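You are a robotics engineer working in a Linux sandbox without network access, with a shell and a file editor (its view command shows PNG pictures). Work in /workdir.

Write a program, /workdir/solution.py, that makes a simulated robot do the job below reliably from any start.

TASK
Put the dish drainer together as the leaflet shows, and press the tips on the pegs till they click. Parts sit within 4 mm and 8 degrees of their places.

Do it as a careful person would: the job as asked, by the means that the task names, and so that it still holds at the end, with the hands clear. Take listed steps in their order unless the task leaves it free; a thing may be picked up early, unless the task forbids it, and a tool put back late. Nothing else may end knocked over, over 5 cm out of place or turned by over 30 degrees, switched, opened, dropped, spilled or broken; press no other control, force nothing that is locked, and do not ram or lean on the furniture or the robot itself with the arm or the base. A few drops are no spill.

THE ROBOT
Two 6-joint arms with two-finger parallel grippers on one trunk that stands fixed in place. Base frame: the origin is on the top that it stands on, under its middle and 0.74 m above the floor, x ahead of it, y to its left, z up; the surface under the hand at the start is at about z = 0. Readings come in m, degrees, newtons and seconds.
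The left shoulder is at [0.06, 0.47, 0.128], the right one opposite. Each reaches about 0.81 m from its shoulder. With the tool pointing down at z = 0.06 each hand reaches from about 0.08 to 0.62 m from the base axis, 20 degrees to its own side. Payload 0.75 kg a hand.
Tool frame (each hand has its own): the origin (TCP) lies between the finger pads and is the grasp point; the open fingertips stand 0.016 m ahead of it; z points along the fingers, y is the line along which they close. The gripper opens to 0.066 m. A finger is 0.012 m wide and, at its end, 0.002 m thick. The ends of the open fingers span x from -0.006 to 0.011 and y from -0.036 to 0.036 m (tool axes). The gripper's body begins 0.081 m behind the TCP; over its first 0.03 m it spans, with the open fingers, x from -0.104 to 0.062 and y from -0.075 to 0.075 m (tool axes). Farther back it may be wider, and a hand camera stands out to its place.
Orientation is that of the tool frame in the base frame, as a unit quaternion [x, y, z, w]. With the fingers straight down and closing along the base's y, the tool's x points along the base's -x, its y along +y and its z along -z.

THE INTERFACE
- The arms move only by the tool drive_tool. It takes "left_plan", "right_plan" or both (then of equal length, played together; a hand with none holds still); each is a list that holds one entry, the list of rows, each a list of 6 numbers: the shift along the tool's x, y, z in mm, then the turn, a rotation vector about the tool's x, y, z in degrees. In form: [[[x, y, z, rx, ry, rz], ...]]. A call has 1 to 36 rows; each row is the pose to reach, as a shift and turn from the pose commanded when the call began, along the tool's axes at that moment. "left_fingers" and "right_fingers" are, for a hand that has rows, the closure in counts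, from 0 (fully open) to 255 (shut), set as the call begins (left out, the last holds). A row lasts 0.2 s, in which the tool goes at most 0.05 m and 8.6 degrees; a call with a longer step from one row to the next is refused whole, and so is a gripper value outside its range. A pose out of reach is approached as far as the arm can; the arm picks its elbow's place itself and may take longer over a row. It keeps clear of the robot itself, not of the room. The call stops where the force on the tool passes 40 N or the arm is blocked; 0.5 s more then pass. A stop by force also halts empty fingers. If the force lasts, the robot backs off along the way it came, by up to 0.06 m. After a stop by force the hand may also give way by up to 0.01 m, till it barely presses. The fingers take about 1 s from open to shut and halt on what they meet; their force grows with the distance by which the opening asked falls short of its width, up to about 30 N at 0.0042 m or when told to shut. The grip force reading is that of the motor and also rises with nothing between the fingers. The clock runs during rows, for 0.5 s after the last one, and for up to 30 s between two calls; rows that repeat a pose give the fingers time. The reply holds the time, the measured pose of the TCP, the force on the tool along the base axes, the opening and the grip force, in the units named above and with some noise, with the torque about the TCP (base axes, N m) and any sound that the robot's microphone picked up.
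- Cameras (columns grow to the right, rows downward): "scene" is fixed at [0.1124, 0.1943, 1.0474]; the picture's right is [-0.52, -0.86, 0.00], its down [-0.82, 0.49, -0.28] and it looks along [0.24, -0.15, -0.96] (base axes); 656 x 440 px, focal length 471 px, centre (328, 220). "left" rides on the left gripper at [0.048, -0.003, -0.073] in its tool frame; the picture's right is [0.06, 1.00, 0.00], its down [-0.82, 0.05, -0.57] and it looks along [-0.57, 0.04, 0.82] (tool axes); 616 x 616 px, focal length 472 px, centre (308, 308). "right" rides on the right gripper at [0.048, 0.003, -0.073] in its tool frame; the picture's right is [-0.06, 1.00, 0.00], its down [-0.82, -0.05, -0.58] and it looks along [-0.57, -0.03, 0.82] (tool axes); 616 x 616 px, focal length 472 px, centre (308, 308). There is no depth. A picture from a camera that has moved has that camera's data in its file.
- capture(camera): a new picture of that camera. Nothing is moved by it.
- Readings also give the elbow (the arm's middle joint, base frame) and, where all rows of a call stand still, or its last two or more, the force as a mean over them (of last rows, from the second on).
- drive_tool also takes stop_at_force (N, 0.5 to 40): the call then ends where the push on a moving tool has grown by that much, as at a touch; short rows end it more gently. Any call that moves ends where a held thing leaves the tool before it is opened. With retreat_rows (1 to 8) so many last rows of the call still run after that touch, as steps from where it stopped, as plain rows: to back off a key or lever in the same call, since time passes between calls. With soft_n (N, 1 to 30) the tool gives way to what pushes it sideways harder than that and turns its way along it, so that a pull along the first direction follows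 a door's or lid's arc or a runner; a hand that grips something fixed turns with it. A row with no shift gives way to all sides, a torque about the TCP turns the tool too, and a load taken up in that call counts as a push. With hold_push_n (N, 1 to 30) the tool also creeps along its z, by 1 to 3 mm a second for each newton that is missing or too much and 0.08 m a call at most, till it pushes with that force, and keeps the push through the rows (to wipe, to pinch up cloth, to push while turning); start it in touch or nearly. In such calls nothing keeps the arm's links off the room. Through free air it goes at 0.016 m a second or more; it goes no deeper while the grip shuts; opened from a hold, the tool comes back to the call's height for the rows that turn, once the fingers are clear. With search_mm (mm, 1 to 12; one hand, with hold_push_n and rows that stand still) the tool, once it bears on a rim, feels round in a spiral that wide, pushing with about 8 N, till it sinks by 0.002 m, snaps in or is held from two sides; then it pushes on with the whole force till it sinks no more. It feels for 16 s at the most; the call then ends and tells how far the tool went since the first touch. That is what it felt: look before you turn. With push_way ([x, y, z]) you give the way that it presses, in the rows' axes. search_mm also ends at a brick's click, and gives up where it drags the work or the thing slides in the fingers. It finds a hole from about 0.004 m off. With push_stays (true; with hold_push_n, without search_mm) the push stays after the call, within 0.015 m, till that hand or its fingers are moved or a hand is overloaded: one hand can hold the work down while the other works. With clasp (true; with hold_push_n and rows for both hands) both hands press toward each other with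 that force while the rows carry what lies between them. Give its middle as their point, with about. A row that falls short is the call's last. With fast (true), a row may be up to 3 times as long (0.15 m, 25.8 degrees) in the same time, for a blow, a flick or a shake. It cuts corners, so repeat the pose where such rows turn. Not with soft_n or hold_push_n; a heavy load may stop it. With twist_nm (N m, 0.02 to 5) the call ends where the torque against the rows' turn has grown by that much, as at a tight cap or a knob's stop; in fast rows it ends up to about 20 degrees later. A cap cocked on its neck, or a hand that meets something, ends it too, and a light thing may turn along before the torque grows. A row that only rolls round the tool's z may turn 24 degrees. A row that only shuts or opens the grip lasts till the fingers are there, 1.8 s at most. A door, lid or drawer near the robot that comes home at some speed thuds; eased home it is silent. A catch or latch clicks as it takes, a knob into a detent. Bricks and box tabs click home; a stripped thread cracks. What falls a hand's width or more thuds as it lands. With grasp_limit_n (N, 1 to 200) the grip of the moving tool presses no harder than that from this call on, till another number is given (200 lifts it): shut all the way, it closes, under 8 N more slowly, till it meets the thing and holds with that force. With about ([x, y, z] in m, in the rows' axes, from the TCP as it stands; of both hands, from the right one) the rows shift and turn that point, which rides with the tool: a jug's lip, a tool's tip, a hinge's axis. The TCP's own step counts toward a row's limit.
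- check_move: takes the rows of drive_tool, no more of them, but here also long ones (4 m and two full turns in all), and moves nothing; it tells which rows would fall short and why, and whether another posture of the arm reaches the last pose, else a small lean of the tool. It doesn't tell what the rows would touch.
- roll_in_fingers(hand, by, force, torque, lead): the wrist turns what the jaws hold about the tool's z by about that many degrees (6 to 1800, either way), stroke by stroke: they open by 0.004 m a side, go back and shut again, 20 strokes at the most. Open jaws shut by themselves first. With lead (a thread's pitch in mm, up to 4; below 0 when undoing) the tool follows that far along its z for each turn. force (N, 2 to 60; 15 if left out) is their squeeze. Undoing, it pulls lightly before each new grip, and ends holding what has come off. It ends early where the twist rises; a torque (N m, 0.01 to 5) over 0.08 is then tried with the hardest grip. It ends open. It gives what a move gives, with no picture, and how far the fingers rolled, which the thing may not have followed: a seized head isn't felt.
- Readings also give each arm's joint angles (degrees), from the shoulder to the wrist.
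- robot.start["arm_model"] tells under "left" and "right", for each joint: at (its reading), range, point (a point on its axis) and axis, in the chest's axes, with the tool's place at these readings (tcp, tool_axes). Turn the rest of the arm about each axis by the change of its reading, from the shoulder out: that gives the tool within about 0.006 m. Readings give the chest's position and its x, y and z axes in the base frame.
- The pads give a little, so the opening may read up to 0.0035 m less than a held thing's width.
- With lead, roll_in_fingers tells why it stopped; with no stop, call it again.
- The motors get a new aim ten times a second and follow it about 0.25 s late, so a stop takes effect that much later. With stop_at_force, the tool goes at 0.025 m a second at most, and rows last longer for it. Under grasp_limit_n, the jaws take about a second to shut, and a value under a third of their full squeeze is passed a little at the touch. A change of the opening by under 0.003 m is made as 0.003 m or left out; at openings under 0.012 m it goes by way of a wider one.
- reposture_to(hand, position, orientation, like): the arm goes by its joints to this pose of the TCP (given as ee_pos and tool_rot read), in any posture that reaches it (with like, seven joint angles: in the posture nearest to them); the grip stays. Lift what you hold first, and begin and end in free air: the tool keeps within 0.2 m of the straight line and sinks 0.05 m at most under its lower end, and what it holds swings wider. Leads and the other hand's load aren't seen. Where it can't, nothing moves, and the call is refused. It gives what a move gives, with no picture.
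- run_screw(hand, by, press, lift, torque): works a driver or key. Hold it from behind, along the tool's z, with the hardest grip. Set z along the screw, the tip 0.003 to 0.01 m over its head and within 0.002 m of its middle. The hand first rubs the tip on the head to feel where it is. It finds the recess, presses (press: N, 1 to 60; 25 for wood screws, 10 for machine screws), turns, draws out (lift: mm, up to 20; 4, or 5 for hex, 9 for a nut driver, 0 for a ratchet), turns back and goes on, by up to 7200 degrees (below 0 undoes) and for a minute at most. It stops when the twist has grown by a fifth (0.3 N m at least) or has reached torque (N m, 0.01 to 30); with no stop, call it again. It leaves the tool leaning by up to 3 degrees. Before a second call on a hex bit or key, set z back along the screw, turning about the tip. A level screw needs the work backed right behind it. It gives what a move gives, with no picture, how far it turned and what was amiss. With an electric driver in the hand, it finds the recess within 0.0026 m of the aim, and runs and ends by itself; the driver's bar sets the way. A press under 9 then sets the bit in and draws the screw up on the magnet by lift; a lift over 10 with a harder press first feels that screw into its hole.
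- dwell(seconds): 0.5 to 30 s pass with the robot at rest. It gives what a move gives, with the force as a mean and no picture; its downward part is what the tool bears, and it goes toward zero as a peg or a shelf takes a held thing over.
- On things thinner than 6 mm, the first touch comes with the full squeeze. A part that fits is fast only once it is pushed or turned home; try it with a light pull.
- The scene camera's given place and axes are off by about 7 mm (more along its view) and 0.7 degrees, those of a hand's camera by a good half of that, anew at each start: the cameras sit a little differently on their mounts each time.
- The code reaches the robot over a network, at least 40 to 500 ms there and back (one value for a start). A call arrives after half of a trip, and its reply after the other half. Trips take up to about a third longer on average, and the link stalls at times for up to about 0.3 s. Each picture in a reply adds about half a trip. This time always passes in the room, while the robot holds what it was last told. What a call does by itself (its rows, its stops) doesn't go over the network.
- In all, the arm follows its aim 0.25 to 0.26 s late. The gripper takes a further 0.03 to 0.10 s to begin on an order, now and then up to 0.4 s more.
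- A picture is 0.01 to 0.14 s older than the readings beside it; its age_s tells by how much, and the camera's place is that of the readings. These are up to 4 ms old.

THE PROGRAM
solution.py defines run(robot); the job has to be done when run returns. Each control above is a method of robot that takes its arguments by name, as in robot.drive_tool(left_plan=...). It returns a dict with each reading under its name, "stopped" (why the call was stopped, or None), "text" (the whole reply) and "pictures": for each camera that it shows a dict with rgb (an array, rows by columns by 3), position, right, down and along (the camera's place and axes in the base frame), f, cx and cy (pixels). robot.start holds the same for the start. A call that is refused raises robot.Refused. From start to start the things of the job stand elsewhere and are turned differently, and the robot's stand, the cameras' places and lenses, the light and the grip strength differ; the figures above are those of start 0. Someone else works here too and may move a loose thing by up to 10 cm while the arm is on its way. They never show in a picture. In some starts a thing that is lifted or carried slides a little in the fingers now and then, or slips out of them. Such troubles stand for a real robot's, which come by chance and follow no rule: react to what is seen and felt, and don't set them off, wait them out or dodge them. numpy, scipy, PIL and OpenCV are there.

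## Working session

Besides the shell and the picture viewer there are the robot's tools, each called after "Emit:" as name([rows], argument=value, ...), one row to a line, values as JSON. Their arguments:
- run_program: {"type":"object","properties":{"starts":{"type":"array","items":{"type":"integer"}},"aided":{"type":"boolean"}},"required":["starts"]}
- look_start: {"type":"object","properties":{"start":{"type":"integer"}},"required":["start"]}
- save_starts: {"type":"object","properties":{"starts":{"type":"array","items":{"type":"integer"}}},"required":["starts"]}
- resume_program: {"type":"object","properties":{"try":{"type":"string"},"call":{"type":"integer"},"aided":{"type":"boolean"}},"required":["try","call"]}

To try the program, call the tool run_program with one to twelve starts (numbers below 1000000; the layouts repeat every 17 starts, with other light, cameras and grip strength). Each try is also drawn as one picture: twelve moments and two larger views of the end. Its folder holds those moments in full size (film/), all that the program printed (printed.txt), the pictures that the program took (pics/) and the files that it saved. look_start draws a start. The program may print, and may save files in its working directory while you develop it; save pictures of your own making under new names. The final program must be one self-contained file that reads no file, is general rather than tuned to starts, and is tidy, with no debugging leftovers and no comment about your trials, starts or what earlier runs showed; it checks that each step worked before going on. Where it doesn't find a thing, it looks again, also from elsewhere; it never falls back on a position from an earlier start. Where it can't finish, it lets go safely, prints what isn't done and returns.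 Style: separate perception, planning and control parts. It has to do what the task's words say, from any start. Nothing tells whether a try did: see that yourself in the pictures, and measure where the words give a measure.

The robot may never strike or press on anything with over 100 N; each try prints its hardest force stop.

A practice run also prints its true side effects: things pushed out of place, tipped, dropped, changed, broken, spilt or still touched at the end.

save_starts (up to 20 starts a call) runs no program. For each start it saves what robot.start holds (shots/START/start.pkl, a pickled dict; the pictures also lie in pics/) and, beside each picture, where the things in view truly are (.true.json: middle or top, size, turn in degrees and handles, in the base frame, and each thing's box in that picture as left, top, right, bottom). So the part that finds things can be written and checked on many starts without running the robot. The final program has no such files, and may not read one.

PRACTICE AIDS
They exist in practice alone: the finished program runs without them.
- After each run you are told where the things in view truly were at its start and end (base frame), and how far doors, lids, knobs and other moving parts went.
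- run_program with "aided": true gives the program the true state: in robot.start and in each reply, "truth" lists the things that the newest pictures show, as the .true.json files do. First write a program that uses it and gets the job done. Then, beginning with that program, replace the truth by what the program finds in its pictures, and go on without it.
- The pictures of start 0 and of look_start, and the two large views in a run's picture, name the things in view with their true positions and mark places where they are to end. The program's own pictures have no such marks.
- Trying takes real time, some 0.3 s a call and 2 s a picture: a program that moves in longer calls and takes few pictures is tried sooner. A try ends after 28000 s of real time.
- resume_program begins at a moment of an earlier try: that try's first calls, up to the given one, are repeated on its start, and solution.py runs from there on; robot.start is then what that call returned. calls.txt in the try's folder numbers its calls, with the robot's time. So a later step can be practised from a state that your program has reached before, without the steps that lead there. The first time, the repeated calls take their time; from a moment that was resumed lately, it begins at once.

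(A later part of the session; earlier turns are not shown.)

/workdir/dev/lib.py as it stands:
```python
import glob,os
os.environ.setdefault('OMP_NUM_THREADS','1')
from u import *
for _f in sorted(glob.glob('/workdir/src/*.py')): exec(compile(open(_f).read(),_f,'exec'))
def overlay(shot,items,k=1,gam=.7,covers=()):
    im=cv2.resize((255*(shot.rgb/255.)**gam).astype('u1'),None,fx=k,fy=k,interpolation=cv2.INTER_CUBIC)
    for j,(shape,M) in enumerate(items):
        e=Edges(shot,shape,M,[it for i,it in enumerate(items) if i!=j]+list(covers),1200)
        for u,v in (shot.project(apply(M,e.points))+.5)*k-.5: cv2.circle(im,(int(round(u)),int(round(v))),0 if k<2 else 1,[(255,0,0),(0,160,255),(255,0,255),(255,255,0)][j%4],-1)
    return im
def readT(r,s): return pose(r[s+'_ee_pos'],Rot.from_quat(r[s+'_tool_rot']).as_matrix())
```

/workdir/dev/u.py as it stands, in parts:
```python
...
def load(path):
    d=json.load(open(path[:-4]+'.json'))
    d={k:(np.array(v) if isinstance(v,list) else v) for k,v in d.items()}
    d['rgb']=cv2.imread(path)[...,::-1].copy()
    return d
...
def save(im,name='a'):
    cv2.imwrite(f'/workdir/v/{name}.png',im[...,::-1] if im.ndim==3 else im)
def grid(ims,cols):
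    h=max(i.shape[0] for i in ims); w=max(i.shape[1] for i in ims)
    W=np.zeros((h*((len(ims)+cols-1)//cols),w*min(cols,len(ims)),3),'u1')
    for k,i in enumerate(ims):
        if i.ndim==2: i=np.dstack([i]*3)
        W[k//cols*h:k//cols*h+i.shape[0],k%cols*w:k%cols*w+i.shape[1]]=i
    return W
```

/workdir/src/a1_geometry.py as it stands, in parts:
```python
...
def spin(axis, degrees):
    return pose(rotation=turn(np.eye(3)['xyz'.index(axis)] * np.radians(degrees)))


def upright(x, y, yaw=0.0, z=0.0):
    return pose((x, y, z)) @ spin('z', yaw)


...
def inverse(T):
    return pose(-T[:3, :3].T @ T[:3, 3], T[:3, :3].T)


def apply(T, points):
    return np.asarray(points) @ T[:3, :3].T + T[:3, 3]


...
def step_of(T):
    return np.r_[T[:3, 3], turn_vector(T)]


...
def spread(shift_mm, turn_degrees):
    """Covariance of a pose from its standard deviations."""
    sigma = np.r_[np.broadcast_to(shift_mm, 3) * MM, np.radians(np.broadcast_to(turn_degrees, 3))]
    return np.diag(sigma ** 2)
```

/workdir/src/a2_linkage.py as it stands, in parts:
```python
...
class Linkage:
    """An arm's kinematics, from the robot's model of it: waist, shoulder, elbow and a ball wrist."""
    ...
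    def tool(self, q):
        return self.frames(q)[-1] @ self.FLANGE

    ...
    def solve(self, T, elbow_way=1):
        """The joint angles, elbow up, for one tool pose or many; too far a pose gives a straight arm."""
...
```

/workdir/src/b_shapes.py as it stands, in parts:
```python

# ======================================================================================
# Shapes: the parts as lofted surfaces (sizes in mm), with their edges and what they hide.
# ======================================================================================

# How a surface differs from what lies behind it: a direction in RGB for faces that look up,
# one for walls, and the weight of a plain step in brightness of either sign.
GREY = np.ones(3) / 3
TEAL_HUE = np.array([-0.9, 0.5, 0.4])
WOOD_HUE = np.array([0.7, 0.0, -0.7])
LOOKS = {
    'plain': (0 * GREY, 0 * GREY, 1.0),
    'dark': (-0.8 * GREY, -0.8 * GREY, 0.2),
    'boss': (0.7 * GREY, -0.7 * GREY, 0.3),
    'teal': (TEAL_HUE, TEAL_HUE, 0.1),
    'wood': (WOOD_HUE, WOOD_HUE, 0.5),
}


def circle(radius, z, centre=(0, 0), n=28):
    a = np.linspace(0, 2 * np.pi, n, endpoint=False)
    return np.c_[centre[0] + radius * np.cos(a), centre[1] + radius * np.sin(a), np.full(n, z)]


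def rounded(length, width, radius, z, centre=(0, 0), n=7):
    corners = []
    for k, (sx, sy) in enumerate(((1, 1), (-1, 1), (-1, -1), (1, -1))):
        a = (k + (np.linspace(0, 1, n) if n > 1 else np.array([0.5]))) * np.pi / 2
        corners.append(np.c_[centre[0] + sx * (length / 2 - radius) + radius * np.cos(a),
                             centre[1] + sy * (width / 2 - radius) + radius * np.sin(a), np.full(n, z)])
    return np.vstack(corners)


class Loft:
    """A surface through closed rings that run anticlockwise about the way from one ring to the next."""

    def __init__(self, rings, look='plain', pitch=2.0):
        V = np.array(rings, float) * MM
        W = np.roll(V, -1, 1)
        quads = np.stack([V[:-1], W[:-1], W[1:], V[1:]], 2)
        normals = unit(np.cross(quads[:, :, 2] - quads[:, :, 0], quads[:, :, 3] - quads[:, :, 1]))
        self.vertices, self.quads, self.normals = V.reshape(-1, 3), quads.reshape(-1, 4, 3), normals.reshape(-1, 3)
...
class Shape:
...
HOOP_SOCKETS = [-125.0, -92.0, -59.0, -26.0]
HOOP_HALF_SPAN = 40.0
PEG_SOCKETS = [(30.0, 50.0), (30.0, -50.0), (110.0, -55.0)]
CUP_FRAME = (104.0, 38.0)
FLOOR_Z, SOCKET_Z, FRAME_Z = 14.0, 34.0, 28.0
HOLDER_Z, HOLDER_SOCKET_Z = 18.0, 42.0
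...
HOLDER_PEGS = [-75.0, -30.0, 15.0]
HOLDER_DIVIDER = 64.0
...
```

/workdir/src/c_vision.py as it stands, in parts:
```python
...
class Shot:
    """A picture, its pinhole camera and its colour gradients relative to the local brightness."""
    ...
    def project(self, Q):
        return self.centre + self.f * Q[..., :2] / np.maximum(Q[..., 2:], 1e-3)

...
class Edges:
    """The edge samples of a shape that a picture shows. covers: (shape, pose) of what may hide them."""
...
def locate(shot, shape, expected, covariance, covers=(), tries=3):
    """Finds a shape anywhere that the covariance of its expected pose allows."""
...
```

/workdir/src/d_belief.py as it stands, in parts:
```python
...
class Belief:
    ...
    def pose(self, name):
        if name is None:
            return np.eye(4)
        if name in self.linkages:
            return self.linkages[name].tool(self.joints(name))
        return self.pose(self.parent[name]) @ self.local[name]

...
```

View /workdir/v/a.png

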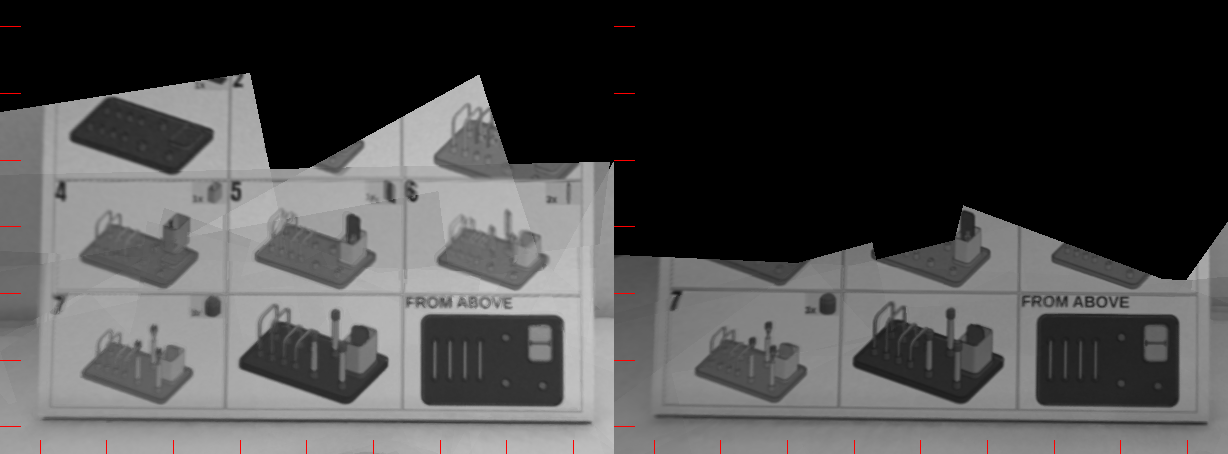

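```bash
cd /workdir; python - <<'E'
s=open('src/b_shapes.py').read()
s=s.replace('''SHAPES = {'base\'''','''LEAFLET_FACE = pose((0, -93 * MM, 3 * MM)) @ spin('x', 61)


def leaflet_shape():
    def plate(length, width, centre, low, high):
        steps = [(None, low), (0, low), (0, high), (None, high)]
        rings = [rounded(*((0, 0) if inset is None else (length, width)), 0, z, centre, 1) for inset, z in steps]
        return Loft([apply(LEAFLET_FACE, ring * MM) / MM for ring in rings], pitch=8)
    return Shape(plate(420, 297, (0, 148.5), -4, 0),
                 *[plate(130, 84, (131 * i, 51 + 85.5 * j), 0, 0.2) for i in (-1, 0, 1) for j in range(3)])


SHAPES = {'leaflet': leaflet_shape(), 'base\'''')
s+='''


# ======================================================================================
# Bodies: the same things and the robot as prisms and balls, for distances.
# ======================================================================================

class Prism:
    """A box between two corners (mm) whose upright edges may be rounded."""

    def __init__(self, low, high, radius=0.0, frame=np.eye(4)):
        low, high = np.array(low) * MM, np.array(high) * MM
        self.frame, self.half, self.radius = frame @ pose((low + high) / 2), (high - low) / 2, radius * MM
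        self.corners = apply(self.frame, self.half * (2 * np.indices((2, 2, 2)).reshape(3, -1).T - 1))

    def distance(self, points):
        d = np.abs((points - self.frame[:3, 3]) @ self.frame[:3, :3]) - self.half + [self.radius, self.radius, 0]

        def joined(a, b):
            return np.hypot(np.maximum(a, 0), np.maximum(b, 0)) + np.minimum(np.maximum(a, b), 0)
        return joined(joined(d[:, 0], d[:, 1]) - self.radius, d[:, 2])

    def balls(self, least=0.003):
        """Balls (x, y, z, radius) that about fill the box."""
        r = max(self.half.min(), least)
        ticks = [np.linspace(r - h, h - r, int(np.ceil(1.4 * (h - r) / r)) + 1) if h > r else [0.0] for h in self.half]
        centres = apply(self.frame, np.stack(np.meshgrid(*ticks), -1).reshape(-1, 3))
        return np.c_[centres, np.full(len(centres), r * (1.0 if self.radius else 1.2))]

    def loft(self):
        (x, y, z), ends = self.half / MM, ((0, -1), (2, -1), (2, 1), (0, 1))
        return Loft([apply(self.frame, rounded(k * x, k * y, 0, s * z, n=1) * MM) / MM for k, s in ends], pitch=50)


class Body:
    def __init__(self, *prisms):
        self.prisms = prisms
        corners = np.vstack([prism.corners for prism in prisms])
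        self.low, self.high = corners.min(0), corners.max(0)

    def gaps(self, balls, far=0.06):
        """The gap of each ball, given in the body's frame, up to far."""
        gaps = np.full(balls.shape[:-1], far)
        near = (np.maximum(self.low - balls[..., :3], balls[..., :3] - self.high) < balls[..., 3:] + far).all(-1)
        if near.any():
            close = balls[near]
            gaps[near] = np.minimum(np.min([p.distance(close[:, :3]) for p in self.prisms], 0) - close[:, 3], far)
        return gaps

    def balls(self, least=0.003):
        return np.vstack([prism.balls(least) for prism in self.prisms])


def moved(T, balls):
    """Balls carried by one pose or by each of many."""
    centres = balls[..., :3] @ np.swapaxes(T[..., :3, :3], -1, -2) + T[..., None, :3, 3]
    return np.concatenate([centres, np.broadcast_to(balls[..., 3:], centres.shape[:-1] + (1,))], -1)


def block(length, width, low, high, centre=(0, 0), radius=0.0):
    x, y = centre
    return Prism((x - length / 2, y - width / 2, low), (x + length / 2, y + width / 2, high), radius)


def post(radius, low, high, centre=(0, 0)):
    return block(2 * radius, 2 * radius, low, high, centre, radius)


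def fence(length, width, wall, low, high, centre=(0, 0)):
    x, y = centre
    return [block(wall, width, low, high, (x + s * (length - wall) / 2, y)) for s in (1, -1)] + \\
           [block(length, wall, low, high, (x, y + s * (width - wall) / 2)) for s in (1, -1)]


def hoop_body(height):
    return Body(block(6, 62, height - 6, height), *[post(3, 0, height - 12, (0, s * HOOP_HALF_SPAN)) for s in (1, -1)],
                *[block(6, 9, height - 13, height - 4, (0, s * 35)) for s in (1, -1)])


BODIES = {
    'leaflet': Body(Prism((-215, -5, -20), (215, 302, 5), frame=LEAFLET_FACE), block(420, 130, 0, 110, (0, 35))),
    'base': Body(block(310, 200, 0, FLOOR_Z, radius=20), *fence(310, 200, 5, 0, 22),
                 *fence(63, 89, 4, FLOOR_Z, FRAME_Z, CUP_FRAME), *[post(9.6, 0, SOCKET_Z, at) for at in PEG_SOCKETS],
                 *[post(7.7, 0, SOCKET_Z, (x, s * HOOP_HALF_SPAN)) for x in HOOP_SOCKETS for s in (1, -1)]),
    'hoop holder': Body(block(170, 120, 0, HOLDER_Z), *[post(8.3, 0, HOLDER_SOCKET_Z, (x, s * HOOP_HALF_SPAN))
                                                        for _, x in HOLDER_HOOPS for s in (1, -1)]),
    'peg holder': Body(block(190, 80, 0, HOLDER_Z), block(52, 17, 0, HOLDER_SOCKET_Z, (HOLDER_DIVIDER, 0)),
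                       *[post(10.3, 0, HOLDER_SOCKET_Z, (x, 0)) for x in HOLDER_PEGS]),
    'tall hoop': hoop_body(108), 'low hoop': hoop_body(71),
    'peg': Body(post(7.5, 0, 118)), 'tip': Body(post(10, 0, 22)), 'divider': Body(block(44.5, 4, 0, 112)),
    'cup': Body(*fence(52, 80, 3, 0, 89), block(52, 80, 0, 3)),
}

# The robot: upper arm and forearm in their links' frames, the hand without its fingers in the tool's.
UPPER_ARM = Body(Prism((-300, -42, -32), (30, 42, 72)))
FOREARM = Body(Prism((-320, -38, -32), (20, 38, 32)))
PALM = Body(Prism((-21, -76, -99), (21, 76, -74)), Prism((-38, -36, -180), (24, 36, -98)),
            Prism((38, -9, -96), (58, 9, -76)), Prism((-107, -30, -135), (-58, 30, -96)))
SHOULDER_STAND = Body(post(62, -128, 25), block(260, 200, -128, -106, (-40, 0), 40))
TRUNK = Body(post(55, 0, 70), post(35, 0, 1200))
BEYOND_TABLE = Body(*[block(2000, 600, 0, 220, (0, s * 990)) for s in (1, -1)])

# A finger as sections along the tool's z: z, x from, x to, y from and y to, counted from its tip's face.
FINGER = np.array([[15.5, -1, 9.3, 0, 1.6], [-38, -16, 22, 4, 21], [-44, -18, 29, 4.5, 27], [-74, -21, 24, 7, 29]])
PAD_X, FINGERTIP_Z, FULL_GAP = 4.0 * MM, 15.5 * MM, 66 * MM


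def finger_rings(gap, side, sections=FINGER):
    return np.array([[(x, side * (gap / 2 / MM + y), z) for x, y in ((x0, y0), (x0, y1), (x1, y1), (x1, y0))[::side]]
                     for z, x0, x1, y0, y1 in sections])


def finger_balls(gap):
    levels = np.array([15.5, 11, 6, 0, -7, -15, -24, -34, -44, -54, -64])
    sections = np.array([np.interp(-levels, -FINGER[:, 0], column) for column in FINGER.T]).T
    rings = np.vstack([finger_rings(gap, side, sections) for side in (1, -1)])
    points = np.concatenate([rings, (rings + rings[:, ::-1]) / 2][:2], 1)[:, :6].reshape(-1, 3) * MM
    return np.c_[points, 0.5 * MM + 0.02 * (FINGERTIP_Z - points[:, 2])]
'''
s=s.replace("np.concatenate([rings, (rings + rings[:, ::-1]) / 2][:2], 1)[:, :6]","np.concatenate([rings, (rings + rings[:, ::-1])[:, :2] / 2], 1)")
open('src/b_shapes.py','w').write(s)
E
cd dev; cat > t9.py <<'E'
from lib import *
print(len(PALM.balls()),len(FOREARM.balls()),len(UPPER_ARM.balls()),len(finger_balls(.02)),{k:len(b.balls(.005)) for k,b in BODIES.items() if k in('cup','peg','tip','divider','tall hoop')})
ims=[]
for s in (0,4,7):
    t=[t for t in json.load(open(f'../shots/{s}/pics/000_scene.true.json'))['things'] if 'leaflet' in t['name']][0]
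    off,X,m,W=pickle.load(open('cal2.pkl','rb'))[f'006_start{s}']
    x=pickle.load(open(f'../runs/006_start{s}/log.pkl','rb')); am,L=x[0],x[-1]
    Ls={k:Linkage(am[k],pose((0,0,.128))) for k in ('left','right')}
    F=upright(*t['centre'][:2],t['yaw']); out=[]
    for r in L:
        S=Shot(r['pic']); k=r['side']; cam=Ls[k].tool(Ls[k].solve(S.given@inverse(m[k]))+off[k])@X[k]
        for sd in (1,-1):
            uv=S.project(apply(inverse(X[k]),finger_rings(.066,sd)*MM))
            for a in range(3): cv2.fillConvexPoly(S.blocked,cv2.convexHull(uv[a:a+2].reshape(-1,2).round().astype(np.int32)),1)
        if r is L[0] or r is L[-1]:
            im=(255*(S.rgb/255.)**.6).astype('u1'); im[cv2.morphologyEx(S.blocked,cv2.MORPH_GRADIENT,np.ones((2,2),'u1'))>0]=255,0,0; ims.append(im[180:430])
        S.blocked=cv2.dilate(S.blocked,np.ones((11,11),'u1'))
        if len(Edges(S,SHAPES['leaflet'],inverse(cam)@F))>150:
            mt=locate(S,SHAPES['leaflet'],inverse(cam)@F,spread(6,[2.5,.3,1.5]))
            d=step_of(inverse(F@LEAFLET_FACE)@cam@mt.M@LEAFLET_FACE); out.append(np.r_[d[:3]*1000,np.degrees(d[3:]),mt.score,mt.seen])
    out=np.array(out); print(s,len(out),np.median(out[out[:,6]>np.median(out[:,6])],0).round(2))
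save(grid(ims,2))
E
python t9.py
```

```text
30 16 12 132 {'tall hoop': 39, 'peg': 11, 'tip': 2, 'divider': 96, 'cup': 545}
0 12 [   5.09    1.93   12.22   -0.93   -0.7    -0.33    0.6  1981.  ]
4 7 [   6.81    3.84    8.49    1.05   -1.27   -0.55    0.59 1632.  ]
7 9 [  -0.79   -1.21   16.66   -0.49    0.51    0.25    0.61 2179.15]
```

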